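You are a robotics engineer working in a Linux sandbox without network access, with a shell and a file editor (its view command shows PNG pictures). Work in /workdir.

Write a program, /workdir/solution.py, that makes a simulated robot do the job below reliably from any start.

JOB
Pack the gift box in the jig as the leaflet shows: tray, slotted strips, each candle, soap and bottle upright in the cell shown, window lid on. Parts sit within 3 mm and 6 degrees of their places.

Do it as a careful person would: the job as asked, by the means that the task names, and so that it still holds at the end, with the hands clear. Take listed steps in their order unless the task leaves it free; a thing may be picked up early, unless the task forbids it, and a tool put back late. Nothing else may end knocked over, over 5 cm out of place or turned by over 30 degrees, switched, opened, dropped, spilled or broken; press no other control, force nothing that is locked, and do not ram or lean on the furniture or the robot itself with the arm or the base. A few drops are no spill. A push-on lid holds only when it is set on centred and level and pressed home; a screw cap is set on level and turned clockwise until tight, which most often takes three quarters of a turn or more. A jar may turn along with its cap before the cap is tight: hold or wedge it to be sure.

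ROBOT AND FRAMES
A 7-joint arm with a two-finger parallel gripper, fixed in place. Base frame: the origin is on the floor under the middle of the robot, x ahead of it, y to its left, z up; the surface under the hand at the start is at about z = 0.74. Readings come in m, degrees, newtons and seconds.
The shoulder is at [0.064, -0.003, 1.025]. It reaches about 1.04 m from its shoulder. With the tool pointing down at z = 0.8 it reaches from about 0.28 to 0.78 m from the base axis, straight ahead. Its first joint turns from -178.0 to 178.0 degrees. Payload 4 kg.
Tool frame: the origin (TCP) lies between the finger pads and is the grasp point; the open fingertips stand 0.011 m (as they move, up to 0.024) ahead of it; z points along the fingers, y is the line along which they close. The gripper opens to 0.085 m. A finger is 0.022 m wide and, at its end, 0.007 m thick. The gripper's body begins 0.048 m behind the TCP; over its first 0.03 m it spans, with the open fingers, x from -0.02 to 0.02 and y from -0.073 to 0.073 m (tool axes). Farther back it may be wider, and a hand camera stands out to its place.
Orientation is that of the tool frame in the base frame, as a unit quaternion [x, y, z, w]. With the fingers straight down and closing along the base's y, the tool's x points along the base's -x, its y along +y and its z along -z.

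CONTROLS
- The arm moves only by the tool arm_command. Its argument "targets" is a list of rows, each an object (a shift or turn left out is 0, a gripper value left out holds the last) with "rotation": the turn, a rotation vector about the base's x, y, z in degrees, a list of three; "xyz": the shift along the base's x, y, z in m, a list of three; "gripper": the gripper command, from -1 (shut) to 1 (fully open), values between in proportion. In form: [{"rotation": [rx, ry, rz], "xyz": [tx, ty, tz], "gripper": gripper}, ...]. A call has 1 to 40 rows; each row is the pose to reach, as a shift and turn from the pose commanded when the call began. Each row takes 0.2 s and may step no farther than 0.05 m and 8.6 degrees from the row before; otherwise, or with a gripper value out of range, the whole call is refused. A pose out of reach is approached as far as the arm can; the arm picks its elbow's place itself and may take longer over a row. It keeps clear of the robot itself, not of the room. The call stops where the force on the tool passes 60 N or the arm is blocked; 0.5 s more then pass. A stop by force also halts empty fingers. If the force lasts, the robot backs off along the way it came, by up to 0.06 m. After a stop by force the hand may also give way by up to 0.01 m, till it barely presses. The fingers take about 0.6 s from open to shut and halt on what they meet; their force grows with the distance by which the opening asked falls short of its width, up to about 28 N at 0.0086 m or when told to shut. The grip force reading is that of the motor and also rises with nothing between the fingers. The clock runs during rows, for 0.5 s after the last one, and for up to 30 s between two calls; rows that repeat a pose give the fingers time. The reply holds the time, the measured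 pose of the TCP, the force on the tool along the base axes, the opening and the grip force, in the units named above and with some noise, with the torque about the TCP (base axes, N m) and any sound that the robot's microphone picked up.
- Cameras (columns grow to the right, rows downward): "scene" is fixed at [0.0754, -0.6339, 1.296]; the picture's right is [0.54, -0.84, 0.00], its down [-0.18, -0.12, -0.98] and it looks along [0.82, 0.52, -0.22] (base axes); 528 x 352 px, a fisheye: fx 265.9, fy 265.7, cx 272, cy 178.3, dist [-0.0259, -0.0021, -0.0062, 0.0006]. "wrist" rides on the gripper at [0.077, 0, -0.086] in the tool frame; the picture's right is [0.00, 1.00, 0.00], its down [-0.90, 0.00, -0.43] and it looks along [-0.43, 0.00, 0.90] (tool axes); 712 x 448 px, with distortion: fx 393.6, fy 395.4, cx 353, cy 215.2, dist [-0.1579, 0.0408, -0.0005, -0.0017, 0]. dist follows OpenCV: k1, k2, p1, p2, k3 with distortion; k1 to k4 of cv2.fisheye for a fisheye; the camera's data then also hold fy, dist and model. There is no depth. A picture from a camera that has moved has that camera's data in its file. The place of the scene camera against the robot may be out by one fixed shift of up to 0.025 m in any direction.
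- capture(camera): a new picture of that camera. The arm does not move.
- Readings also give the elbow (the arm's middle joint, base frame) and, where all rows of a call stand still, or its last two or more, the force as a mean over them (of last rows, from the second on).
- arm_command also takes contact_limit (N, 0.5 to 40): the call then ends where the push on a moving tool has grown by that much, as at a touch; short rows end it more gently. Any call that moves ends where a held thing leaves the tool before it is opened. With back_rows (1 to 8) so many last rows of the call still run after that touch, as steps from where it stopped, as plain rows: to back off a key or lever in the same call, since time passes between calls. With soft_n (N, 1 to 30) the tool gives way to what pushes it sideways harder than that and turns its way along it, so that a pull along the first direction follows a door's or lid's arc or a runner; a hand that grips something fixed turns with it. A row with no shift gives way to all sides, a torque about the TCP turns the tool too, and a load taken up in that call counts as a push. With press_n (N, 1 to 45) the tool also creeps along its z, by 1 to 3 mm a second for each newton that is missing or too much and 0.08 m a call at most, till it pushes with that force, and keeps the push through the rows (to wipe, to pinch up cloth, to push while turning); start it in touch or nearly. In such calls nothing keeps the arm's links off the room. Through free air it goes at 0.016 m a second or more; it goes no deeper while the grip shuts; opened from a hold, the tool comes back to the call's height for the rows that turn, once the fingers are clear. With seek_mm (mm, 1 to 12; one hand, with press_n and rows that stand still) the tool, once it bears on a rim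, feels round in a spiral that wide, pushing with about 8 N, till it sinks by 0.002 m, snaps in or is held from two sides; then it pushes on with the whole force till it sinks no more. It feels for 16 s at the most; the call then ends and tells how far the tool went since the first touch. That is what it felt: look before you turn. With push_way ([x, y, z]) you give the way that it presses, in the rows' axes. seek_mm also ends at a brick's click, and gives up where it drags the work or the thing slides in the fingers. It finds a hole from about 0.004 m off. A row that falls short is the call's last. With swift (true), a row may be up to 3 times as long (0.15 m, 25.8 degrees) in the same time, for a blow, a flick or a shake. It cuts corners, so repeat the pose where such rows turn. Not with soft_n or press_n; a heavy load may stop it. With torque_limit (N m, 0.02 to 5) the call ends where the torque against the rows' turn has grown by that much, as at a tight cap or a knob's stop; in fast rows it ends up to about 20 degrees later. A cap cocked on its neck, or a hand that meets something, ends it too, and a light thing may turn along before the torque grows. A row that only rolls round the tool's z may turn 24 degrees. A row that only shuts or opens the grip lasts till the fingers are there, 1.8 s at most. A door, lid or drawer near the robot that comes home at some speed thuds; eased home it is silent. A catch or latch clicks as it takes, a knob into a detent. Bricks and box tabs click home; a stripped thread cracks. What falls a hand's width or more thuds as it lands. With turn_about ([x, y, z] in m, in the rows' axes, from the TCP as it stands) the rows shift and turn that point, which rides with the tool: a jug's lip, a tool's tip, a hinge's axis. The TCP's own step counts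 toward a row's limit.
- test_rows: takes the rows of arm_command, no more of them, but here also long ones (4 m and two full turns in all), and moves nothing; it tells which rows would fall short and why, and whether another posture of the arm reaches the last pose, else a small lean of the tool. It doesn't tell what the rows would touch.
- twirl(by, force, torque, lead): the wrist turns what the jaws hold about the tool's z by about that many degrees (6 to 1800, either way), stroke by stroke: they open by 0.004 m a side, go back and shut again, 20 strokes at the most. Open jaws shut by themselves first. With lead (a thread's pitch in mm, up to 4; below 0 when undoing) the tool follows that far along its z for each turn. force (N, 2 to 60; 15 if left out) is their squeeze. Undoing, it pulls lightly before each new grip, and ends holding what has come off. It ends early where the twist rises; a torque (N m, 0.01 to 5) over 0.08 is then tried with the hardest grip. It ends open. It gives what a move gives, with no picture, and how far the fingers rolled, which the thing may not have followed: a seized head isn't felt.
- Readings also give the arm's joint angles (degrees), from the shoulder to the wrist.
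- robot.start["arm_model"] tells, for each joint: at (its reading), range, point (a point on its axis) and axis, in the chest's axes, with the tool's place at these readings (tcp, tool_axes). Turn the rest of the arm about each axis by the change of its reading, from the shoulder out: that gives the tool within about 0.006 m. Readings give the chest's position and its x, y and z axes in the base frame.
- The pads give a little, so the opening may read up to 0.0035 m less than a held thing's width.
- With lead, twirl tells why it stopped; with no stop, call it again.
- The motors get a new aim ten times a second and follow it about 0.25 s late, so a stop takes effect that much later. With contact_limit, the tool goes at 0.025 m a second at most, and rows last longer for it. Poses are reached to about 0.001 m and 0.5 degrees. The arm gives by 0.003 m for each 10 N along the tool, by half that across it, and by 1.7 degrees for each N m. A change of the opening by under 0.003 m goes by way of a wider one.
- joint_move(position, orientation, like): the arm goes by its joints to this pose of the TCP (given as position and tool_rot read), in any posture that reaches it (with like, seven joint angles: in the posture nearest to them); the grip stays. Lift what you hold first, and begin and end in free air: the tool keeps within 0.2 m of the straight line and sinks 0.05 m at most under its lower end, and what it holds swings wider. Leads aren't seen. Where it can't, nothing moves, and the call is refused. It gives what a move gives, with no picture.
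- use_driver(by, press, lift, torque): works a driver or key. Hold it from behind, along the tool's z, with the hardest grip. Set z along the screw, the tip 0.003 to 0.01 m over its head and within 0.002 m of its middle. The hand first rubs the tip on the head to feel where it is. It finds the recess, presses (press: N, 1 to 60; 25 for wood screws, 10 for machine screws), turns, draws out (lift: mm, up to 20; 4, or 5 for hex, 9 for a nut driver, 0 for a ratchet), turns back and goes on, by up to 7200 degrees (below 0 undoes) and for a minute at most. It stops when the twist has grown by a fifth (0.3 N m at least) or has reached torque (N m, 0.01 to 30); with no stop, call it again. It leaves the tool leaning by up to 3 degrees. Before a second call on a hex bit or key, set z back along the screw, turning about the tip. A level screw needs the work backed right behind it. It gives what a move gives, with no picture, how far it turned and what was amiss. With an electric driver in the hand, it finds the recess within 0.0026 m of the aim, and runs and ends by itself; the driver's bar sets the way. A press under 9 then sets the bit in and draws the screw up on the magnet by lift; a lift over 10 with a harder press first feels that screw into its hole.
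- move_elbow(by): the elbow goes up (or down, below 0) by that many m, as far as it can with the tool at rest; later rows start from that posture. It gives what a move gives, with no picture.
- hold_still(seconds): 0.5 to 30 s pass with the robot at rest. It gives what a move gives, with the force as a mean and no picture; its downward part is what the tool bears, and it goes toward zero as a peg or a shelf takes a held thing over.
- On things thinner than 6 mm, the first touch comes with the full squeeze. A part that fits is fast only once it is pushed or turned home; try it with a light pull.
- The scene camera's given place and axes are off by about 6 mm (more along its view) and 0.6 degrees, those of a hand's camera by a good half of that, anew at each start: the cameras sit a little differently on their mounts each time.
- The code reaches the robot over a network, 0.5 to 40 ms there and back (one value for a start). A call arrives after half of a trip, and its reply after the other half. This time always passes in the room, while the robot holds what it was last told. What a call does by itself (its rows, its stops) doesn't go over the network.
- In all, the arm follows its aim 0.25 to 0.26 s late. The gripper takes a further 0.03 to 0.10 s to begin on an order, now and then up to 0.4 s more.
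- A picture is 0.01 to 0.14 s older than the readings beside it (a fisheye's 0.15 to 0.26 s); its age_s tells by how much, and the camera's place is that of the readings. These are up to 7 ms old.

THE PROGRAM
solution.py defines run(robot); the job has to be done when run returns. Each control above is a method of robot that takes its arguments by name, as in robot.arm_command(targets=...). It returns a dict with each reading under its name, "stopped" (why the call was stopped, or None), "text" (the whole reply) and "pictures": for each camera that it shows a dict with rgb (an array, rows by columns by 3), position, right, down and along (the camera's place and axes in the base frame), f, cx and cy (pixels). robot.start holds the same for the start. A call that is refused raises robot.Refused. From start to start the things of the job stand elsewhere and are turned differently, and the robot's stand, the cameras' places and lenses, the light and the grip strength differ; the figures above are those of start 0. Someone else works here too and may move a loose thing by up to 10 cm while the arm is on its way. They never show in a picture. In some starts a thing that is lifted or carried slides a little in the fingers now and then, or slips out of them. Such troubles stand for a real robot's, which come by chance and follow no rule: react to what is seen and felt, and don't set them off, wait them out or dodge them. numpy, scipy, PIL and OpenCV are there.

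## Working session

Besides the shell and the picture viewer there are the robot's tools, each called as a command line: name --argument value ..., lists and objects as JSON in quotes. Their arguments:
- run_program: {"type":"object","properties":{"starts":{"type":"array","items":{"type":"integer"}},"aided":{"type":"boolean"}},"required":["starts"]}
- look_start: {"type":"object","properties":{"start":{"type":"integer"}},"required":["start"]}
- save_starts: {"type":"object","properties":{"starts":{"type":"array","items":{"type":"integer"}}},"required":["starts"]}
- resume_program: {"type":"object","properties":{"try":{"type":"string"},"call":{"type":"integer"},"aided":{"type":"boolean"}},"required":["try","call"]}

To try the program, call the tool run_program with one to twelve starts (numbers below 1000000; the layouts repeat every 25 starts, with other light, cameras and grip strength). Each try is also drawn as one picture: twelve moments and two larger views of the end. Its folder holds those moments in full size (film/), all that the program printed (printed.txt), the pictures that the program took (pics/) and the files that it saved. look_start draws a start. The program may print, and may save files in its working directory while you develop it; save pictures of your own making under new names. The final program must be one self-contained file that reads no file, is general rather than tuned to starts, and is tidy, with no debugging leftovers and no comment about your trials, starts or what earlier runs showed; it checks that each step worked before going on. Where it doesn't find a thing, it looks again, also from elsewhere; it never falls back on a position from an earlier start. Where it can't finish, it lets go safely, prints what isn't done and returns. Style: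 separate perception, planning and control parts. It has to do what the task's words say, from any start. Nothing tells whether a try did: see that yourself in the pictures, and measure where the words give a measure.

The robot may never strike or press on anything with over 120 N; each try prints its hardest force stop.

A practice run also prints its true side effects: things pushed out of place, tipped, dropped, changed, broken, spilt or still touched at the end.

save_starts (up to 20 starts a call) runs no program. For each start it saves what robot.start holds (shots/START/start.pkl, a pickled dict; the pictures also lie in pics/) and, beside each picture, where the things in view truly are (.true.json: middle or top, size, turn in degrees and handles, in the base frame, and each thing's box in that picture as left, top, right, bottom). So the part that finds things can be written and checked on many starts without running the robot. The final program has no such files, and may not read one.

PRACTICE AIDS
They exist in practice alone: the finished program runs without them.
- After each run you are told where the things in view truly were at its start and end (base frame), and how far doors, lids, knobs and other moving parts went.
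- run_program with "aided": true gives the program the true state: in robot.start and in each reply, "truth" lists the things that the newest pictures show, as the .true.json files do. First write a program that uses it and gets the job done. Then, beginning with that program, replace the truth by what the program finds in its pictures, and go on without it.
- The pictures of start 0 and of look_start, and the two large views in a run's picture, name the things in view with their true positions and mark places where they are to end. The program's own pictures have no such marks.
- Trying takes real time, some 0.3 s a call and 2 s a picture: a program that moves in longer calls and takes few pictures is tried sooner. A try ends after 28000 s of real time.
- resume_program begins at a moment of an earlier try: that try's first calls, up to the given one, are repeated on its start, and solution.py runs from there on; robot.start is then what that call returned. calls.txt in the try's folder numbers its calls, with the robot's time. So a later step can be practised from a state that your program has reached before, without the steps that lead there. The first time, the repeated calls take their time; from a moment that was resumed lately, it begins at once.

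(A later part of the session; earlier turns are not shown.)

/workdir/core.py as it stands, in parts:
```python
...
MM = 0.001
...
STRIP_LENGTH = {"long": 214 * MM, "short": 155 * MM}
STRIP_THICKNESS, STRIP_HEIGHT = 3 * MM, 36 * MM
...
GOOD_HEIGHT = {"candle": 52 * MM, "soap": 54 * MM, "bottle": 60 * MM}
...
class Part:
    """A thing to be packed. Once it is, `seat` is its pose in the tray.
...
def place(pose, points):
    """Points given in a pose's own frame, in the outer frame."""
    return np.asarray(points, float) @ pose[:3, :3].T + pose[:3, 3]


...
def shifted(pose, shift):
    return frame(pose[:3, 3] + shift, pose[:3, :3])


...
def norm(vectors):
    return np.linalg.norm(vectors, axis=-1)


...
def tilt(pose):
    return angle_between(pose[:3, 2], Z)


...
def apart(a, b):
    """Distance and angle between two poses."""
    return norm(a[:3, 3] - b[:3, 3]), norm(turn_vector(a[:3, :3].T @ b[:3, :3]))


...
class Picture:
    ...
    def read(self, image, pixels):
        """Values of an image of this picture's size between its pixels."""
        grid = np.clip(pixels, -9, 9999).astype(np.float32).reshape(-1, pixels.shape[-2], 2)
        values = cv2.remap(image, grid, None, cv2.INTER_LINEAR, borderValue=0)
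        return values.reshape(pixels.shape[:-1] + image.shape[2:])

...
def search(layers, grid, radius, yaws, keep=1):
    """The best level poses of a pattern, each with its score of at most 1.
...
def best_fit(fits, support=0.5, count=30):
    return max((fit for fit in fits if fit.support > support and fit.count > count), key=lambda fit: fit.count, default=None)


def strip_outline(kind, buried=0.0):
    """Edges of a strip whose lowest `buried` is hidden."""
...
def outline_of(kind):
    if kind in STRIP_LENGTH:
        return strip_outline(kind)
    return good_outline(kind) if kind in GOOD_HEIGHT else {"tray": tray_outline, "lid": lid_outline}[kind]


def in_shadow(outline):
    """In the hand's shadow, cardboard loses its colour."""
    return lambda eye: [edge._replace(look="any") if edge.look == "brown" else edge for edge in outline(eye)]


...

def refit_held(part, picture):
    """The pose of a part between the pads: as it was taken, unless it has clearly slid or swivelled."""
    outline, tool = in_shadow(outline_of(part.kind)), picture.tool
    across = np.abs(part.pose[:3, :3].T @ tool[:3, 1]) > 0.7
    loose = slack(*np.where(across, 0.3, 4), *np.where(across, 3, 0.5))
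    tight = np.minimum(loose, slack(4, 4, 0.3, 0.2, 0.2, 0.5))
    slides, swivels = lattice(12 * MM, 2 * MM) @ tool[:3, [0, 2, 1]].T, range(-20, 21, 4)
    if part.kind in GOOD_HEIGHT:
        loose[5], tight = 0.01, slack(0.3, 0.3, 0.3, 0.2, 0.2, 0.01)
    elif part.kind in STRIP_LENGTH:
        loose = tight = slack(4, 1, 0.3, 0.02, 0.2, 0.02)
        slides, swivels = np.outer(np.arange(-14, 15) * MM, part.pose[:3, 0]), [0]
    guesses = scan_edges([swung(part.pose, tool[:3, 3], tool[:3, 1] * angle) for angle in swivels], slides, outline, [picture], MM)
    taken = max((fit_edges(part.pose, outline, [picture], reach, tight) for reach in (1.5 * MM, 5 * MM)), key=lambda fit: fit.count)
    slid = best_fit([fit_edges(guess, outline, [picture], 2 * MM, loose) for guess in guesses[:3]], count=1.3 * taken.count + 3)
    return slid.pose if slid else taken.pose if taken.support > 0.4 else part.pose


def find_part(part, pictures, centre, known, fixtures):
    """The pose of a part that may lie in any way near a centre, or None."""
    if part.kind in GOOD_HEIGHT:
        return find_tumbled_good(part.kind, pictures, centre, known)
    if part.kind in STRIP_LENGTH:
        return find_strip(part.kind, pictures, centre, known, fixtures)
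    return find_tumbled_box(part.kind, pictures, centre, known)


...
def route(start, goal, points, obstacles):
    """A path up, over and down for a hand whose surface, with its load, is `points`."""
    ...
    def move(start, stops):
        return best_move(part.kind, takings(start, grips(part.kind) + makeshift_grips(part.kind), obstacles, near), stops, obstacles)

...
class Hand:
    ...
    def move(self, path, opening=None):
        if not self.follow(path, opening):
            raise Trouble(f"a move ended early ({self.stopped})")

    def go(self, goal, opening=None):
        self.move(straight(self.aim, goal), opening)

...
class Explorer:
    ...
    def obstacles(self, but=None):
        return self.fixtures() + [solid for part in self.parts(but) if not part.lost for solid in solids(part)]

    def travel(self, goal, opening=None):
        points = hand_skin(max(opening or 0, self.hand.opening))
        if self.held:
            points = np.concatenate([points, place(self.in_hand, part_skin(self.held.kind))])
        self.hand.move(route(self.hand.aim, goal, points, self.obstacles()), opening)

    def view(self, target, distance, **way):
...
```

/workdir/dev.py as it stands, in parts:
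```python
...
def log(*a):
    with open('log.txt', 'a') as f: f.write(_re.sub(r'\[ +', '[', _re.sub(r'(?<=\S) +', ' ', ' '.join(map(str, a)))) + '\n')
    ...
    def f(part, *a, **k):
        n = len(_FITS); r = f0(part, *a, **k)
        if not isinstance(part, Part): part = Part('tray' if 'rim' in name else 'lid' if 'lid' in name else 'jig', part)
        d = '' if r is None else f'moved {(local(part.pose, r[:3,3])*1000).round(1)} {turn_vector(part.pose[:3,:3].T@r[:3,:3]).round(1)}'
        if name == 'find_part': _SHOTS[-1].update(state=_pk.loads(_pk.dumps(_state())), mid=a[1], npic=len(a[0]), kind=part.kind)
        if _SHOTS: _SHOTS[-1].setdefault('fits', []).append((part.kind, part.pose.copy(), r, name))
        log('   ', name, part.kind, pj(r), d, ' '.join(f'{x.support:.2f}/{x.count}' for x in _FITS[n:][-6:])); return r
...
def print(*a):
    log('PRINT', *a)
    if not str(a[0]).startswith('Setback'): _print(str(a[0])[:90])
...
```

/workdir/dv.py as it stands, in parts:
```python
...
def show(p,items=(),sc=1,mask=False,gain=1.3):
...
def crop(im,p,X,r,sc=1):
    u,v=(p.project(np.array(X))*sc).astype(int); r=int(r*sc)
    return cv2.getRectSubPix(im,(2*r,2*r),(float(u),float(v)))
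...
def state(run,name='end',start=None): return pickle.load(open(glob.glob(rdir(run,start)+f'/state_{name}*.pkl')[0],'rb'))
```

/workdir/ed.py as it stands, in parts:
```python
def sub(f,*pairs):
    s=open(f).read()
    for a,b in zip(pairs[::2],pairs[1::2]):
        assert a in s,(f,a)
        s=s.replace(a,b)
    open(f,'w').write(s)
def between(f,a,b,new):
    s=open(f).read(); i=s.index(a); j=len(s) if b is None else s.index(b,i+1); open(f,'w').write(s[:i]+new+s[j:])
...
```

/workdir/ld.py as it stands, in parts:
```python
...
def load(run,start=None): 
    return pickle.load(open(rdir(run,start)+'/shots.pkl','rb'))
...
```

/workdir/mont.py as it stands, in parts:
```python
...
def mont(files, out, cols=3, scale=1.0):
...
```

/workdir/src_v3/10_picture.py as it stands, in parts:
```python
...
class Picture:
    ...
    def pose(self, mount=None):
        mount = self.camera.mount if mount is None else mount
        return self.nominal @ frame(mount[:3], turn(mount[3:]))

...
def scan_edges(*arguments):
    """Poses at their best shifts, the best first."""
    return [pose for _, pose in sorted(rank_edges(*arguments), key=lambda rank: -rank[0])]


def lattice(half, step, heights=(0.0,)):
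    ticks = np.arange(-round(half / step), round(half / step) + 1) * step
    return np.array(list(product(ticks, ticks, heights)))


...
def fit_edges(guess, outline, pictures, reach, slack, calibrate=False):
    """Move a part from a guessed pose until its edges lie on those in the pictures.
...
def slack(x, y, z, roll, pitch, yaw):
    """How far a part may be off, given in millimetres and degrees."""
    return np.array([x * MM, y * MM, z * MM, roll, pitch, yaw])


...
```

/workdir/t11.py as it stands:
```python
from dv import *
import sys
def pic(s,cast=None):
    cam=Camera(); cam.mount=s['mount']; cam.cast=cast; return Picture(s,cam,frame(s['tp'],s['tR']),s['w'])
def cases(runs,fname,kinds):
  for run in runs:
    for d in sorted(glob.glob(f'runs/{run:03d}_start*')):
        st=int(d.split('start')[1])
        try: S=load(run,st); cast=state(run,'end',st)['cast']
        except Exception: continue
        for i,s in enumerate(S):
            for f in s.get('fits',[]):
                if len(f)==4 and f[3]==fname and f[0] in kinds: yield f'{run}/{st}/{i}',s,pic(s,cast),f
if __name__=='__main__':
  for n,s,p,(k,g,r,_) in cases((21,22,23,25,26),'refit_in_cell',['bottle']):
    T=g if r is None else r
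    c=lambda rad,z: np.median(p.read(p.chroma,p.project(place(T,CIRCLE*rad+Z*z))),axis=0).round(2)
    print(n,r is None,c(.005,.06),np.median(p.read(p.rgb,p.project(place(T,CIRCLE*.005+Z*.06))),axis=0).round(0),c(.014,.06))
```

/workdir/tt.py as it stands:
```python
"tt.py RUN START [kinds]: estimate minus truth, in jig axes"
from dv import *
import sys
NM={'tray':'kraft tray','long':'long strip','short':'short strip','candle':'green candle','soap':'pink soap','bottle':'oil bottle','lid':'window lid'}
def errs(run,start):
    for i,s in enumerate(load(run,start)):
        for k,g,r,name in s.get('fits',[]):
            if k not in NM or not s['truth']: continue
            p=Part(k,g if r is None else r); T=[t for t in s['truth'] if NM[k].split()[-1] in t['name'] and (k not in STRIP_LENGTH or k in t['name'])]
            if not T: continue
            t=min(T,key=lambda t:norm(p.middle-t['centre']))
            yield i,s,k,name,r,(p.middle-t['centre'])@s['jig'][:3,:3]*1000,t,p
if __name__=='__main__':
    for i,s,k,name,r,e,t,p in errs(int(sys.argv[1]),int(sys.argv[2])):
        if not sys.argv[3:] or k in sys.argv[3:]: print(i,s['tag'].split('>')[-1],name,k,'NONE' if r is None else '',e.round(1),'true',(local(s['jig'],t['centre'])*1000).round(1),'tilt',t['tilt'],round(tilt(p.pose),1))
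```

```bash
cd /workdir && python3 - <<'E'
from tt import *
for run in (21,22,23,24,25,26,27,28,29,30,31,32):
    for d in sorted(glob.glob(f'runs/{run:03d}_start*')):
        st=int(d.split('start')[1])
        try:
            for i,s,k,name,r,e,t,p in errs(run,st):
                if name!='refit_held': continue
                g=[f for f in s['fits'] if f[3]==name][0][1]; sh,sw=apart(Part(k,g).pose,r); e0=(Part(k,g).middle-t['centre'])@s['jig'][:3,:3]*1000
                if sh>0.003 or sw>2.5 or norm(e)>2.5: print(run,st,i,k,f'moved {sh*1e3:.1f} {sw:.1f} err {e.round(1)} before {e0.round(1)} tilt true {t["tilt"]} est {tilt(r):.1f}')
        except Exception as x: print(run,st,'x',str(x)[:40])
from t11 import pic
ims=[]
for st,i in ((16,16),(17,31)):
    s=load(32,st)[i]; p=pic(s,state(32,'end',st)['cast']); f=s['fits'][0]
    ims+=[show(p,[(f[1],tray_outline)]),show(p,[(f[2],tray_outline)])]
mont(ims,'v/a.png',2,0.9)
E
```

```text
22 26 42 bottle moved 3.4 1.5 err [-1.3  1.9  1.1] before [0.1 1.5 3.6] tilt true 1 est 1.2
22 26 46 soap moved 3.1 2.0 err [ 53.6 -53.8  76.1] before [ 55.  -54.8  74.4] tilt true 0 est 1.9
22 26 53 bottle moved 4.2 1.6 err [-1.4  1.7  1.4] before [1.8 1.3 0.5] tilt true 2 est 1.6
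22 26 58 bottle moved 0.3 0.1 err [ 2.5  0.5 -4.1] before [ 2.4  0.7 -4.2] tilt true 1 est 0.2
22 26 65 bottle moved 0.4 0.1 err [ 56.5 -54.8  76.2] before [ 56.8 -54.9  76.5] tilt true 0 est 0.3
22 26 71 bottle moved 0.3 0.1 err [ 55.  -53.5  75.7] before [ 55.3 -53.5  75.6] tilt true 0 est 0.2
22 26 77 bottle moved 7.4 2.1 err [ 50.4 -51.9  82.4] before [ 53.7 -54.8  77.5] tilt true 0 est 1.8
22 26 83 bottle moved 6.0 2.3 err [ 49.6 -53.9  79.4] before [ 53.6 -53.7  76.2] tilt true 0 est 2.2
22 26 88 bottle moved 0.1 0.0 err [ 55.  -53.5  75.4] before [ 54.9 -53.4  75.3] tilt true 0 est 0.4
22 26 93 bottle moved 7.6 1.4 err [ 52.4 -50.2  79.7] before [ 55.8 -53.2  74.3] tilt true 0 est 1.0
22 26 98 bottle moved 4.3 0.2 err [ 51.9 -53.4  79.4] before [ 54.2 -54.7  76.1] tilt true 0 est 0.4
22 26 103 bottle moved 7.0 1.9 err [ 52.3 -51.8  80.9] before [ 55.6 -54.7  76.5] tilt true 0 est 1.9
22 29 12 tray moved 0.5 0.2 err [0.5 1.2 3.7] before [0.1 1.5 3.7] tilt true 3 est 0.1
22 37 15 long moved 4.3 0.2 err [-3.4  0.2  1.1] before [0.8 0.9 1.2] tilt true 0 est 0.5
22 37 16 long moved 1.9 0.2 err [-2.2 -0.4  3.6] before [-4.1 -0.1  3.6] tilt true 3 est 0.3
22 37 17 long moved 0.0 0.0 err [-0.4 -1.9 75.2] before [-0.4 -1.9 75.2] tilt true 0 est 0.1
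22 37 18 long moved 3.7 0.1 err [-3.   0.1 -1.1] before [ 0.7  0.8 -1.1] tilt true 0 est 0.3
22 37 21 long moved 3.0 0.1 err [-4.5  0.5 -0.3] before [-1.6  1.2 -0.3] tilt true 0 est 0.2
22 37 23 long moved 2.5 0.1 err [-4.2  0.2 -0.5] before [-1.8  0.9 -0.5] tilt true 1 est 0.4
22 37 25 long moved 3.5 0.1 err [-3.5  0.4 -0.2] before [-0.   1.1 -0.2] tilt true 0 est 0.4
22 37 27 long moved 2.3 0.2 err [-4.2 -0.2 -0.1] before [-1.9  0.4 -0.1] tilt true 0 est 0.2
23 26 12 tray moved 0.0 0.0 err [-54.7 -35.5  65.2] before [-54.7 -35.5  65.2] tilt true 0 est 0.3
23 29 15 long moved 2.0 0.2 err [-3.1  1.  -0.3] before [-1.2  0.5 -0.3] tilt true 0 est 0.3
23 29 18 long moved 1.4 0.1 err [3.3 0.9 5.1] before [1.9 0.5 5.1] tilt true 10 est 0.2
23 37 12 tray moved 1.4 0.5 err [-3.1  0.6 -0.2] before [-1.8  0.8 -0.1] tilt true 1 est 0.2
25 27 17 tray moved 15.7 17.3 err [ 0.2  0.2 12.9] before [-1.   0.5 -0.1] tilt true 0 est 17.5
25 27 22 long moved 1.2 0.2 err [ 1.   0.4 -3.5] before [ 2.2  0.4 -3.5] tilt true 3 est 0.4
25 27 56 bottle moved 2.6 1.5 err [-1.8  0.9  1.6] before [-1.1  0.9 -0.5] tilt true 1 est 2.1
25 27 59 bottle moved 0.4 0.2 err [-1.3  1.3  3.1] before [-0.9  1.3  3.4] tilt true 0 est 0.2
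25 27 60 bottle moved 5.1 0.1 err [ 1.   0.3 -0.6] before [-1.6  0.4  3.7] tilt true 1 est 0.3
25 28 15 long moved 2.6 0.2 err [-4.8 -0.5 -0.8] before [-2.2 -0.1 -0.8] tilt true 0 est 0.2
25 30 55 candle moved 0.0 0.0 err [-1.3 -2.9  0.2] before [-1.3 -2.9  0.2] tilt true 0 est 0.7
25 30 66 bottle moved 17.8 20.1 err [ -57.9 -116.3   71.2] before [ -55.9 -109.1   72.9] tilt true 0 est 20.5
26 1 33 bottle moved 3.6 2.6 err [-0.7 -0.2 -0.6] before [ 0.7 -2.1 -0.6] tilt true 0 est 2.0
26 1 40 bottle moved 4.8 1.9 err [-1.6  0.2  1.3] before [ 0.6 -1.4  4.3] tilt true 0 est 1.7
26 1 47 candle moved 8.6 0.2 err [0.7 2.4 7.1] before [-2.1 -0.6 -0.4] tilt true 1 est 0.2
26 1 51 bottle moved 0.7 0.2 err [ 54.2 -51.6  74.5] before [ 53.6 -51.8  74.8] tilt true 0 est 0.1
26 1 59 bottle moved 9.5 2.4 err [ 49.9 -51.3  80.8] before [ 53.8 -53.9  73.4] tilt true 0 est 1.7
26 1 71 soap moved 0.4 0.0 err [ 52.3 -52.7  72.6] before [ 52.2 -53.1  72.5] tilt true 0 est 0.2
26 1 80 candle moved 0.4 0.1 err [-0.1  0.4 -3.3] before [-0.4  0.8 -3.2] tilt true 2 est 0.1
26 1 82 candle moved 0.0 0.0 err [-2.8 -1.6 -2.8] before [-2.8 -1.6 -2.8] tilt true 2 est 0.2
26 2 28 soap moved 0.3 0.0 err [-190.5  236.7   90.7] before [-190.1  236.6   90.7] tilt true 0 est 0.1
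26 2 32 candle moved 8.6 0.1 err [-1.4 -1.7 -8. ] before [ 0.5 -0.7  0.4] tilt true 1 est 0.5
26 2 47 bottle moved 11.0 2.6 err [-0.3  0.2  3.7] before [ 4.1 -2.  -6.7] tilt true 1 est 2.7
26 2 51 soap moved 4.2 0.3 err [-0.8  0.9  1.1] before [ 1.8 -0.4 -2. ] tilt true 1 est 0.2
26 2 55 bottle moved 3.9 2.3 err [-0.6 -0.2  0.1] before [ 2.1 -0.6 -0.5] tilt true 0 est 2.3
26 2 60 soap moved 3.6 0.3 err [-0.3  0.2  1.6] before [ 2.1 -1.6 -0.1] tilt true 1 est 0.1
26 2 73 bottle moved 0.6 0.2 err [ 51.9 -51.9  77.5] before [ 52.4 -51.8  77.8] tilt true 0 est 0.1
26 3 25 long moved 0.1 0.1 err [0.2 0.1 2.9] before [ 0.3 -0.   2.9] tilt true 3 est 0.2
26 3 26 long moved 1.0 0.8 err [3.4 0.3 2.8] before [2.3 0.  2.8] tilt true 4 est 0.5
26 3 28 long moved 2.7 0.1 err [1.  0.3 3.2] before [3.6 0.1 3.2] tilt true 4 est 0.2
30 0 36 bottle moved 0.1 0.0 err [-334.1  180.    86.1] before [-334.1  180.    86. ] tilt true 0 est 0.6
30 0 47 soap moved 0.4 0.1 err [ -59.7 -103.8   98.3] before [ -60.  -103.4   98.1] tilt true 90 est 0.4
30 3 33 short moved 3.2 0.1 err [-0.3  4.9 -0.5] before [-0.6  1.7 -0.5] tilt true 0 est 0.2
30 3 35 short moved 2.7 0.1 err [ 0.1  4.5 -0.2] before [-0.3  1.8 -0.2] tilt true 0 est 0.3
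30 3 58 bottle moved 0.3 0.1 err [-106.7  -52.8   74.1] before [-106.9  -53.1   73.9] tilt true 0 est 0.3
30 3 69 soap moved 3.6 0.4 err [ 52.4 -51.8  77.8] before [ 51.9 -51.8  74.2] tilt true 0 est 0.4
30 3 72 candle moved 0.0 0.0 err [-2.6  1.3  1.9] before [-2.6  1.3  1.9] tilt true 1 est 0.2
30 3 80 candle moved 0.0 0.0 err [-1.3  1.7  3. ] before [-1.3  1.7  3. ] tilt true 0 est 0.2
30 4 19 long moved 1.3 0.0 err [-2.5 -0.2 -0.7] before [-1.2  0.  -0.7] tilt true 0 est 0.2
30 4 46 soap moved 0.2 0.1 err [ -66.4 -119.    92.5] before [ -66.3 -119.2   92.5] tilt true 0 est 0.2
30 4 59 bottle moved 0.3 0.1 err [ 51.9 -53.2  75.1] before [ 52.1 -53.3  75.1] tilt true 0 est 0.3
30 4 62 candle moved 0.0 0.0 err [0.4 0.5 3.6] before [0.4 0.5 3.6] tilt true 3 est 0.3
30 4 72 candle moved 3.9 0.7 err [-1.1 -2.1 -1.8] before [ 0.4 -0.4  1.7] tilt true 2 est 0.8
30 5 35 candle moved 0.0 0.0 err [ 1.  -0.1  2.8] before [ 1.  -0.1  2.8] tilt true 0 est 0.2
30 5 41 soap moved 0.2 0.0 err [ -59.4 -104.3   92.5] before [ -59.5 -104.2   92.3] tilt true 0 est 0.5
30 5 59 bottle moved 0.2 0.1 err [ 53.5 -51.3  75. ] before [ 53.6 -51.5  75.1] tilt true 0 est 0.3
31 11 57 short moved 1.4 0.0 err [ 0.  -0.1 -3.8] before [-0.   1.3 -3.8] tilt true 0 est 0.4
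31 12 31 tray moved 10.1 19.2 err [-0.3 -0.3  6.9] before [-0.4 -0.2  0.2] tilt true 0 est 19.2
31 13 26 long moved 0.5 0.0 err [-6.   0.4 -0.3] before [-5.6  0.7 -0.3] tilt true 0 est 0.3
31 13 29 long moved 1.9 0.0 err [-0.8  0.4 -2.9] before [-2.6  0.6 -2.9] tilt true 2 est 0.3
31 7 35 long moved 0.3 0.0 err [-1.1  0.3 -2.4] before [-1.4  0.2 -2.4] tilt true 0 est 0.5
32 15 63 short moved 0.5 0.0 err [ 0.5  3.  -8.9] before [ 0.   3.1 -8.9] tilt true 1 est 0.5
32 16 16 tray moved 16.4 18.1 err [-0.1 -0.3 14.2] before [-0.8  0.   0.3] tilt true 1 est 18.1
32 16 35 long moved 1.7 0.0 err [-4.  -1.1  0.5] before [-2.3 -0.8  0.5] tilt true 0 est 0.1
32 17 31 tray moved 7.0 15.4 err [-1.4  0.4  0.7] before [ 0.1  0.8 -0.5] tilt true 1 est 15.6
32 6 46 short moved 1.2 0.0 err [-1.4 -0.7  1.9] before [-1.3  0.4  1.9] tilt true 1 est 0.3
32 8 36 long moved 0.4 0.0 err [2.9 0.5 0.9] before [2.5 0.4 0.9] tilt true 0 est 0.2
```

View /workdir/v/a.png

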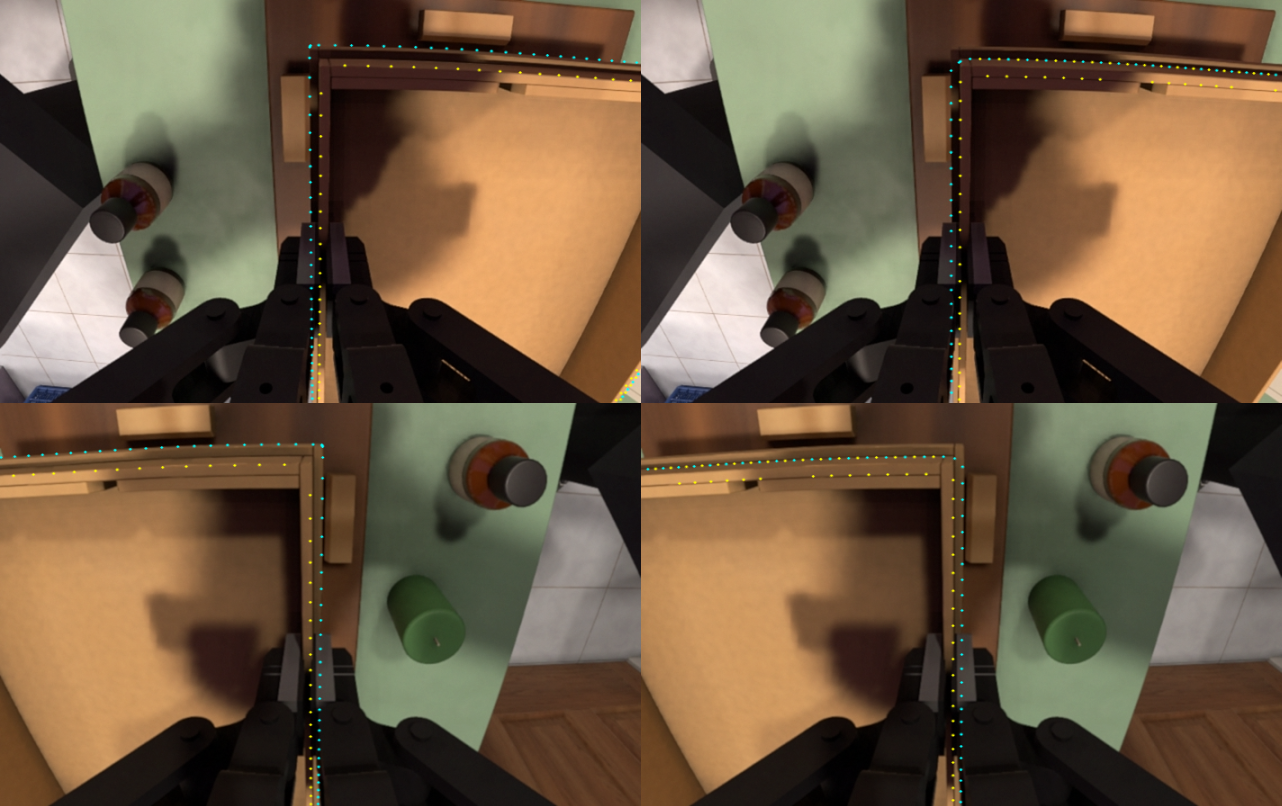

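```bash
cd /workdir && cat > t24.py <<'E'
"strip insertions: dips, wall travel, swings, outcome"
import glob,re,sys,numpy as np,collections
C=collections.Counter()
for f in [f for r in sys.argv[1:] for f in sorted(glob.glob(f'runs/{int(r):03d}_*/log.txt'))]:
    T=open(f).read()
    for m in re.finditer(r'refit_held (long|short).*?\n((?:.*\n)*?)(?=.*(?:release|TROUBLE)(.*))',T):
        L=[l for l in m.group(2).split('\n') if 'slot_in' in l]
        if not L: continue
        dips=sum('slot_in>feel' in l for l in L); pr=[l for l in L if 'slot_in>press' in l]; rub=sum('push_home>press' in l for l in L)
        P=lambda l:np.array(re.search(r' p\[([^\]]*)\]',l).group(1).split(),float); M=lambda l:np.array(re.search(r' M\[([^\]]*)\]',l).group(1).split(),float)
        d=[l for l in L if 'slot_in>feel' in l][-1]; ax=0 if m.group(1)=='long' else 1
        tr=abs((P(pr[0])-P(d))[ax]) if pr else -1
        out='ok' if m.group(3).startswith('>') or 'strip' not in m.group(3) else m.group(3)[:30]
        C[m.group(1),dips,len(pr)-1,min(rub,5),out]+=1
        if dips>1 or len(pr)>2 or out!='ok': print(f[5:16],m.group(1),'dips',dips,'travel %.1f'%tr,'swings',[abs(M(l)[1]) for l in pr[1:]],'rub',rub,out)
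for k in sorted(C): print(k,C[k])
E
python3 t24.py 23 24 25 26 27 28 29 30 31 32 | sed 's/np.float64//g'; grep -n "DIP_GAP" -r src_v1 src_v2 exp 2>/dev/null | head
```

```text
023_start29 long dips 2 travel 5.8 swings [(0.09)] rub 12  the strip did not go down | p
024_start32 long dips 2 travel 1.5 swings [(0.09)] rub 0 ok
025_start30 long dips 2 travel 1.9 swings [(0.11)] rub 2 ok
026_start3/ long dips 2 travel 0.8 swings [(0.45)] rub 0  the strip's second end missed
026_start4/ long dips 2 travel 1.6 swings [(0.06)] rub 0 ok
030_start5/ long dips 2 travel 2.0 swings [(0.07)] rub 0 ok
031_start11 long dips 2 travel 3.3 swings [(0.0)] rub 0 ok
031_start13 long dips 4 travel -1.0 swings [] rub 0  the strip's first end missed 
031_start13 long dips 2 travel 0.2 swings [(0.08)] rub 0 ok
031_start7/ long dips 2 travel 2.8 swings [(0.05)] rub 0 ok
031_start7/ long dips 3 travel 1.9 swings [(0.07)] rub 0 ok
031_start7/ short dips 1 travel 1.8 swings [(0.18)] rub 12  the strip did not go down | p
031_start7/ short dips 1 travel 2.1 swings [(0.1)] rub 12  the strip did not go down | p
031_start7/ short dips 1 travel 1.4 swings [(0.18)] rub 12  the strip did not go down | p
031_start7/ short dips 1 travel 1.6 swings [(0.13)] rub 12  the strip did not go down | p
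031_start7/ short dips 1 travel 2.4 swings [(0.13)] rub 12  the strip did not go down | p
032_start14 long dips 2 travel 0.0 swings [(0.03)] rub 12  the strip did not go down | p
032_start8/ long dips 2 travel 2.7 swings [(0.03)] rub 0 ok
032_start9/ long dips 3 travel 2.6 swings [(0.1)] rub 0 ok
('long', 1, 1, 0, 'ok') 34
('long', 1, 1, 2, 'ok') 2
('long', 2, 1, 0, " the strip's second end missed") 1
('long', 2, 1, 0, 'ok') 7
('long', 2, 1, 2, 'ok') 1
('long', 2, 1, 5, ' the strip did not go down | p') 2
('long', 3, 1, 0, 'ok') 2
('long', 4, -1, 0, " the strip's first end missed ") 1
('short', 1, 1, 0, 'ok') 50
('short', 1, 1, 2, 'ok') 1
('short', 1, 1, 3, 'ok') 2
('short', 1, 1, 4, 'ok') 4
('short', 1, 1, 5, ' the strip did not go down | p') 5
('short', 1, 1, 5, 'ok') 1
src_v1/50_job.py:6:DIP, DIP_ANGLE, DIP_GAP = 10 * MM, {"long": 6.0, "short": 10.0}, {"long": 1.0 * MM, "short": 1.8 * MM}
src_v1/50_job.py:218:        for gap in DIP_GAP[kind] + np.array([0, 0.8, 1.6]) * MM:
src_v2/50_job.py:151:DIP, DIP_GAP = 10 * MM, {"long": 1.0 * MM, "short": 1.8 * MM}
src_v2/50_job.py:315:        for gap in DIP_GAP[kind] + np.array([0, 0.8, 1.6]) * MM:
```

```bash
cd /workdir && cat > t25.py <<'E'
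from tt import *
from t11 import pic
R=[];ims=[]
for run in (23,24,25,26,27,28,29,30,31,32):
    for d in sorted(glob.glob(f'runs/{run:03d}_start*')):
        st=int(d.split('start')[1])
        try: E=list(errs(run,st)); cast=state(run,'end',st)['cast']
        except Exception: continue
        for i,s,k,name,r,e,t,p in E:
            if name!='refit_held' or k not in STRIP_LENGTH or norm(e)>15: continue
            g=[f for f in s['fits'] if f[3]==name][0][1]; P=pic(s,cast); r=refit_held(Part(k,g),P)
            E0,E1=[(Part(k,q).middle-t['centre'])@g[:3,:3]*1000 for q in (g,r)]
            R.append((*E0,*E1,k=='long'))
            if abs(E1[0])>2.6 and len(ims)<12:
                T=shifted(g,np.array(t['centre'])-Part(k,g).middle)
                ims.append(lab(crop(show(P,[(r,strip_outline(k))],sc=4),P,place(T,(STRIP_LENGTH[k]/2,0,STRIP_HEIGHT)),40,4),f'{run}/{st}/{i} {E0[0]:.1f} {E1[0]:.1f}'))
R=np.array(R); print(len(R))
for m in (1,0): print('long' if m else 'short','mean',R[R[:,6]==m].mean(0).round(2),'sd',R[R[:,6]==m].std(0).round(2))
print(np.sort(R[:,0]).round(1)[[0,1,2,3,4,5,-6,-5,-4,-3,-2,-1]],np.sort(R[:,3]).round(1)[[0,1,2,3,4,5,-6,-5,-4,-3,-2,-1]])
mont(ims,'v/a.png',4,1)
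E
python3 t25.py; sed -n '/^def match_edges/,/^def rank_edges/p' src/10_picture.py
```

```text
130
long mean [ 0.11  0.05 -0.21 -0.07 -0.12 -0.22  1.  ] sd [1.61 0.6  1.31 1.59 0.79 1.31 0.  ]
short mean [ 0.63 -0.02 -0.31  0.06  0.08 -0.31  0.  ] sd [1.2  0.53 1.37 1.19 0.53 1.37 0.  ]
[-5.6 -3.6 -3.1 -2.6 -2.5 -2.5  2.5  2.6  2.6  2.9  3.   3.2] [-6.  -4.  -3.6 -3.4 -2.9 -1.7  2.9  3.1  3.7  4.   4.5  4.9]
def match_edges(picture, pose, edges, reach):
    """Search across projected edges for those in the picture.

    Returns the part's points in sight, the pixels found, their normals and which were found.
    """
    results = []
    for look, own, points, pixels, normal in project_edges(picture, pose, edges):
        shown = picture.shows(pixels[:, None] + normal[:, None] * [[-2], [2]]).all(axis=1)
        if not shown.any():
            continue
        own, points, pixels, normal = (a[shown] for a in (own, points, pixels, normal))
        tangent = normal[:, ::-1] * (1, -1)
        span = np.maximum(reach * picture.focal[0] / norm(points - picture.eye), 1.5)
        steps = np.arange(-np.ceil(span.max()) - 3, np.ceil(span.max()) + 3.1, 0.5)
        across = pixels[:, None] + normal[:, None] * steps[:, None]

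        def profile(image):
            return sum(picture.read(image, across + k * tangent[:, None]) for k in (-1.5, -0.5, 0.5, 1.5)) / 4

        colours = profile(picture.rgb)
        fall = colours[:, 3:-5] + colours[:, 2:-6] - colours[:, 5:-3] - colours[:, 6:-2]
        slope = np.maximum(fall.mean(axis=2), 0) if look == "bright" else norm(fall) / np.sqrt(3)
        offsets = steps[4:-4]
        score = np.sqrt(slope) * (slope > 3) * picture.shows(across[:, 4:-4])
        if look in COLOURS:
            match = profile(picture.colour(look))
            score = score * np.maximum(match[:, :-8] - match[:, 8:] - 0.2, 0)
        score = score * np.maximum(1 - 0.5 * (offsets / span[:, None]) ** 2, 0) * (np.abs(offsets) <= span[:, None])
        before, at, after = slope[:, :-2], slope[:, 1:-1], slope[:, 2:]
        score = score[:, 1:-1] * ((at >= before) & (at > after))
        best = np.arange(len(own)), score.argmax(axis=1)
        fraction = 0.5 * (before - after)[best] / np.minimum((before - 2 * at + after)[best], -1e-6)
        offset = offsets[1:-1][best[1]] + 0.5 * np.clip(fraction, -1, 1)
        results.append((own, pixels + normal * offset[:, None], normal, score[best] > 0))
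    return [np.concatenate(column) for column in zip(*results)]


def nudged(pose, change):
    return pose @ frame(change[:3], turn(change[3:6]))


def fit_edges(guess, outline, pictures, reach, slack, calibrate=False):
    """Move a part from a guessed pose until its edges lie on those in the pictures.

    `outline(eye)` gives the edges that an eye in the part's frame sees, `reach` is how far off
    they may be, and `slack` how far the part may shift along and turn about its own axes.
    With `calibrate`, the camera's seat on its mount is fitted along with the part.
    """
    camera = pictures[0].camera
    slack = np.concatenate([slack, MOUNT_SLACK if calibrate else []])
    state = np.concatenate([np.zeros(6), camera.mount if calibrate else []]) / slack
    reaches = [reach * 0.6 ** k for k in range(12) if reach * 0.6 ** k > 1.2 * MM] + [1.2 * MM, 1.0 * MM]
    support, count = 0.0, 0
    for reach in reaches:
        pose = nudged(guess, state * slack)
        matches = [(p, match_edges(p, pose, outline(local(pose, p.eye)), reach)) for p in pictures]
        matches = [(p, found) for p, found in matches if found]
        if not matches:
            return Fit(pose, 0.0, 0)

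        def misses(values):
            values = values * slack
            moved, mount = nudged(guess, values), values[6:] if calibrate else None
            return np.concatenate([np.sum((p.project(place(moved, own), mount) - pixels) * normal, axis=1)[found]
                                   for p, (own, pixels, normal, found) in matches])

        pixel = np.mean([norm(pose[:3, 3] - p.eye) / p.focal[0] for p, _ in matches])
        scale = max(0.4, 0.25 * reach / pixel)
        miss = misses(state)
        jacobian = np.column_stack([(misses(state + 1e-3 * step) - miss) / 1e-3 for step in np.eye(len(state))])
        change = np.zeros(len(state))
        for _ in range(6):
            weight = 1 / (1 + ((miss + jacobian @ change) / scale) ** 2) / (2.5 * scale) ** 2
            stiffness = jacobian.T @ (jacobian * weight[:, None]) + np.eye(len(state))
            change = -np.linalg.solve(stiffness, jacobian.T @ (weight * miss) + state)
        state = state + change
        if calibrate:
            camera.mount = (state * slack)[6:]
        count = int(np.sum(np.abs(misses(state)) < max(1.0, 0.55 * MM / pixel)))
        support = count / sum(len(found[0]) for _, found in matches)
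    return Fit(nudged(guess, state * slack), support, count)


def slack(x, y, z, roll, pitch, yaw):
    """How far a part may be off, given in millimetres and degrees."""
    return np.array([x * MM, y * MM, z * MM, roll, pitch, yaw])


# ======================================================================================
# Perception: searching the bench for a shape
# ======================================================================================

def ground_grid(centre, half, height, step):
    x, y = np.meshgrid(np.arange(-half, half, step), np.arange(-half, half, step))
    return np.stack([x + centre[0], y + centre[1], np.full_like(x, height)], axis=-1)


def evidence(pictures, colour, points, strict=True):
    """From -1 to 1, whether points show a colour (in all pictures if `strict`); 0 if unseen."""
    stack = np.array([picture.sample(colour, points) for picture in pictures])
    seen = np.isfinite(stack)
    value = np.where(seen, stack, 1).min(axis=0) if strict else np.nansum(stack, axis=0) / np.maximum(seen.sum(axis=0), 1)
    return np.where(seen.any(axis=0), 2 * value - 1, 0).astype(np.float32)


def search(layers, grid, radius, yaws, keep=1):
    """The best level poses of a pattern, each with its score of at most 1.

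    A layer is a map of evidence on `grid` with a function that tells where, in the part's
    frame, the evidence should be there (1) and where it should not (-1).
    """
    step = grid[0, 1, 0] - grid[0, 0, 0]
    ticks = np.arange(-int(radius / step), int(radius / step) + 1) * step
    window = np.stack(np.meshgrid(ticks, ticks, [0.0]), axis=-1)[:, :, 0]
    scores = []
    for yaw in yaws:
        own, total, parts = local(flat((0, 0, 0), yaw), window), 0, 0
        for values, pattern in layers:
            wanted = pattern(own[..., 0], own[..., 1])
            signs = [sign for sign in (1, -1) if np.any(wanted == sign)]
            kernel = sum(sign * (wanted == sign) / np.sum(wanted == sign) for sign in signs)
            total = total + cv2.filter2D(values, -1, kernel.astype(np.float32), borderType=cv2.BORDER_CONSTANT)
            parts += len(signs)
        scores.append(total / parts)
    best, which = np.max(scores, axis=0), np.argmax(scores, axis=0)
    found = []
    for _ in range(keep):
        at = np.unravel_index(best.argmax(), best.shape)
        found.append((float(best[at]), flat(grid[at], yaws[which[at]])))
        best[norm(grid - grid[at]) < radius] = -1
    return found


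def outside(x, y, half):
    """How far points lie outside a rectangle (inside: below 0)."""
    return np.maximum(np.abs(x) - half[0], np.abs(y) - half[1])


def slab(half, depth, rim):
    """Pattern of a rectangle: filled to `depth` from its edge, with a clear `rim` around it."""
    def pattern(x, y):
        distance = outside(x, y, half)
        return ((distance < 0) & (distance > -depth)).astype(int) - ((distance > 0) & (distance < rim))
    return pattern
```

View /workdir/v/a.png

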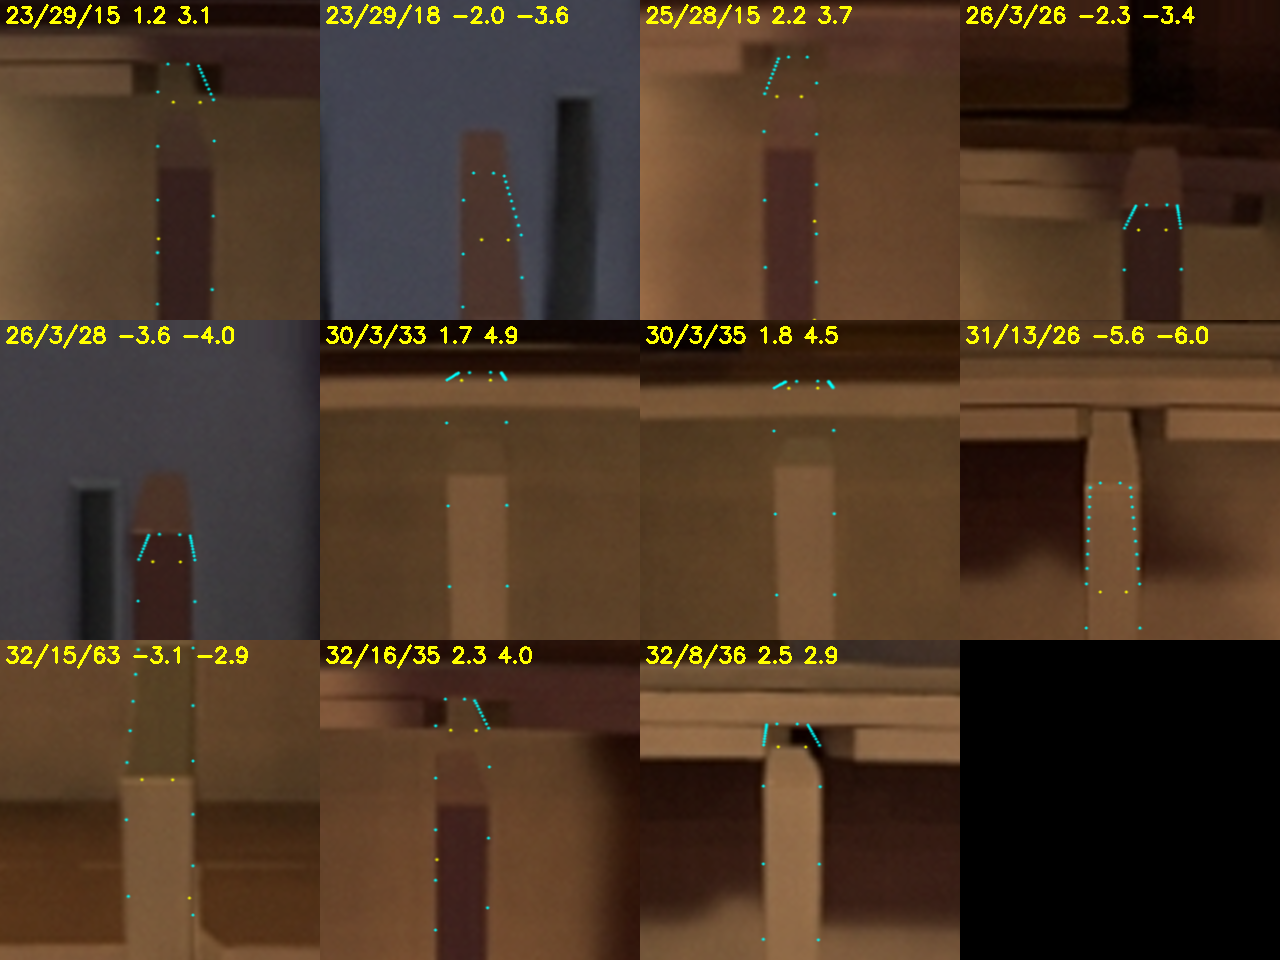

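```bash
cd /workdir && cp -r src src_v4 && python3 - <<'E'
from ed import *
# no swivel search
between(K,'def refit_held(','def find_part(','''def refit_held(part, picture):
    """The pose of a part between the pads: as it was taken, unless it has clearly slid."""
    outline, tool = in_shadow(outline_of(part.kind)), picture.tool
    across = np.abs(part.pose[:3, :3].T @ tool[:3, 1]) > 0.7
    loose = slack(*np.where(across, 0.3, 4), 0.2, 0.2, 0.5)
    tight = np.minimum(loose, slack(4, 4, 0.3, 0.2, 0.2, 0.5))
    slides = lattice(12 * MM, 2 * MM) @ tool[:3, [0, 2, 1]].T
    if part.kind in GOOD_HEIGHT:
        loose[5], tight = 0.01, slack(0.3, 0.3, 0.3, 0.2, 0.2, 0.01)
    elif part.kind in STRIP_LENGTH:
        loose = tight = slack(4, 1, 0.3, 0.02, 0.2, 0.02)
        slides = np.outer(np.arange(-14, 15) * MM, part.pose[:3, 0])
    guesses = scan_edges([part.pose], slides, outline, [picture], MM)
    taken = max((fit_edges(part.pose, outline, [picture], reach, tight) for reach in (1.5 * MM, 5 * MM)), key=lambda fit: fit.count)
    slid = best_fit([fit_edges(guess, outline, [picture], 2 * MM, loose) for guess in guesses[:3]], count=1.3 * taken.count + 3)
    return slid.pose if slid else taken.pose if taken.support > 0.4 else part.pose


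''')
sub(J,'''        self.hand.move(route(self.hand.aim, goal, points, self.obstacles()), opening)
''','''        self.hand.travel(route(self.hand.pose, goal, points, self.obstacles()), opening)
''')
sub(C,'''    def go(self, goal, opening=None):''','''    def travel(self, path, opening):
        """In free air the hand is where it was told to be, which rids its aim of what pressing has left in it."""
        self.aim = self.pose
        self.move(path, opening)
        self.aim = self.pose

    def go(self, goal, opening=None):''')
E
sed -n '/^def rank_edges/,/^def match_edges/p' src/10_picture.py; cat > t26.py <<'E'
"held fits against truth, all kinds"
from tt import *
from t11 import pic
R={}
for run in (25,26,30,31,32):
    for d in sorted(glob.glob(f'runs/{run:03d}_start*')):
        st=int(d.split('start')[1])
        try: E=list(errs(run,st)); cast=state(run,'end',st)['cast']
        except Exception: continue
        for i,s,k,name,r,e,t,p in E:
            if name!='refit_held' or k in STRIP_LENGTH: continue
            g=[f for f in s['fits'] if f[3]==name][0][1]; P=pic(s,cast); n=refit_held(Part(k,g),P)
            E0,E1,E2=[(Part(k,q).middle-t['centre'])*1000 for q in (g,r,n)]
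            if norm(E0)>20: continue
            R.setdefault(k,[]).append((norm(E0[:2]),norm(E1[:2]),norm(E2[:2]),abs(E0[2]),abs(E1[2]),abs(E2[2])))
            if norm(E2[:2])>2.5 or abs(E2[2])>3: print(run,st,i,k,E0.round(1),E1.round(1),E2.round(1),t['tilt'])
for k,v in R.items(): print(k,len(v),'rms',np.sqrt((np.array(v)**2).mean(0)).round(2),'max',np.max(v,0).round(1))
E
python3 t26.py
```

```text
def rank_edges(poses, shifts, outline, pictures, width=2 * MM):
    """Try each pose at each shift; returns each at its best shift, with its score."""
    ranked = []
    for pose in poses:
        score = np.zeros(len(shifts))
        for picture in pictures:
            for look, _, points, _, normal in project_edges(picture, pose, outline(local(pose, picture.eye))):
                centre = points.mean(axis=0)
                pixels = picture.project(points) + (picture.project(centre + shifts) - picture.project(centre))[:, None]
                step = normal * max(2.0, width * picture.focal[0] / norm(centre - picture.eye))
                image = picture.colour(look) if look in COLOURS else picture.logs
                fall = picture.read(image, pixels - step) - picture.read(image, pixels + step)
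                if look not in COLOURS:
                    fall = np.clip((fall.mean(axis=-1) if look == "bright" else norm(fall) / np.sqrt(3)) / 0.35, -1, 1)
                score += np.sum((fall - 0.3) * picture.shows(pixels), axis=1)
        ranked.append((score.max(), shifted(pose, shifts[score.argmax()])))
    return ranked


def scan_edges(*arguments):
    """Poses at their best shifts, the best first."""
    return [pose for _, pose in sorted(rank_edges(*arguments), key=lambda rank: -rank[0])]


def lattice(half, step, heights=(0.0,)):
    ticks = np.arange(-round(half / step), round(half / step) + 1) * step
    return np.array(list(product(ticks, ticks, heights)))


def match_edges(picture, pose, edges, reach):
25 27 59 bottle [1.3 0.9 3.4] [1.3 1.3 3.1] [1.3 1.3 3.1] 0
25 30 55 candle [-3.  -1.1  0.2] [-3.  -1.1  0.2] [-3.  -1.1  0.2] 0
26 1 80 candle [ 0.8  0.4 -3.2] [ 0.4  0.1 -3.3] [ 0.4  0.1 -3.3] 2
26 1 82 candle [-1.6  2.8 -2.8] [-1.6  2.8 -2.8] [-1.6  2.8 -2.8] 2
30 3 72 candle [-0.9  2.7  1.9] [-0.9  2.7  1.9] [-0.9  2.7  1.9] 1
30 4 62 candle [0.7 0.1 3.6] [0.7 0.1 3.6] [0.7 0.1 3.6] 3
30 4 72 candle [-0.  -0.6  1.7] [-2.2 -0.7 -1.8] [-2.6 -0.8 -2. ] 2
tray 25 rms [1.43 0.98 0.95 0.81 4.16 0.82] max [ 2.4  1.6  1.6  1.9 14.2  2. ]
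soap 19 rms [1.49 1.07 1.07 1.29 1.21 1.2 ] max [2.6 2.1 2.1 2.6 2.5 2.5]
candle 29 rms [1.57 1.64 1.63 1.68 2.58 1.7 ] max [3.2 3.2 3.2 3.6 8.  3.6]
bottle 25 rms [1.68 1.12 1.1  2.05 1.28 1.24] max [4.6 2.  1.8 6.7 3.7 3.1]
```

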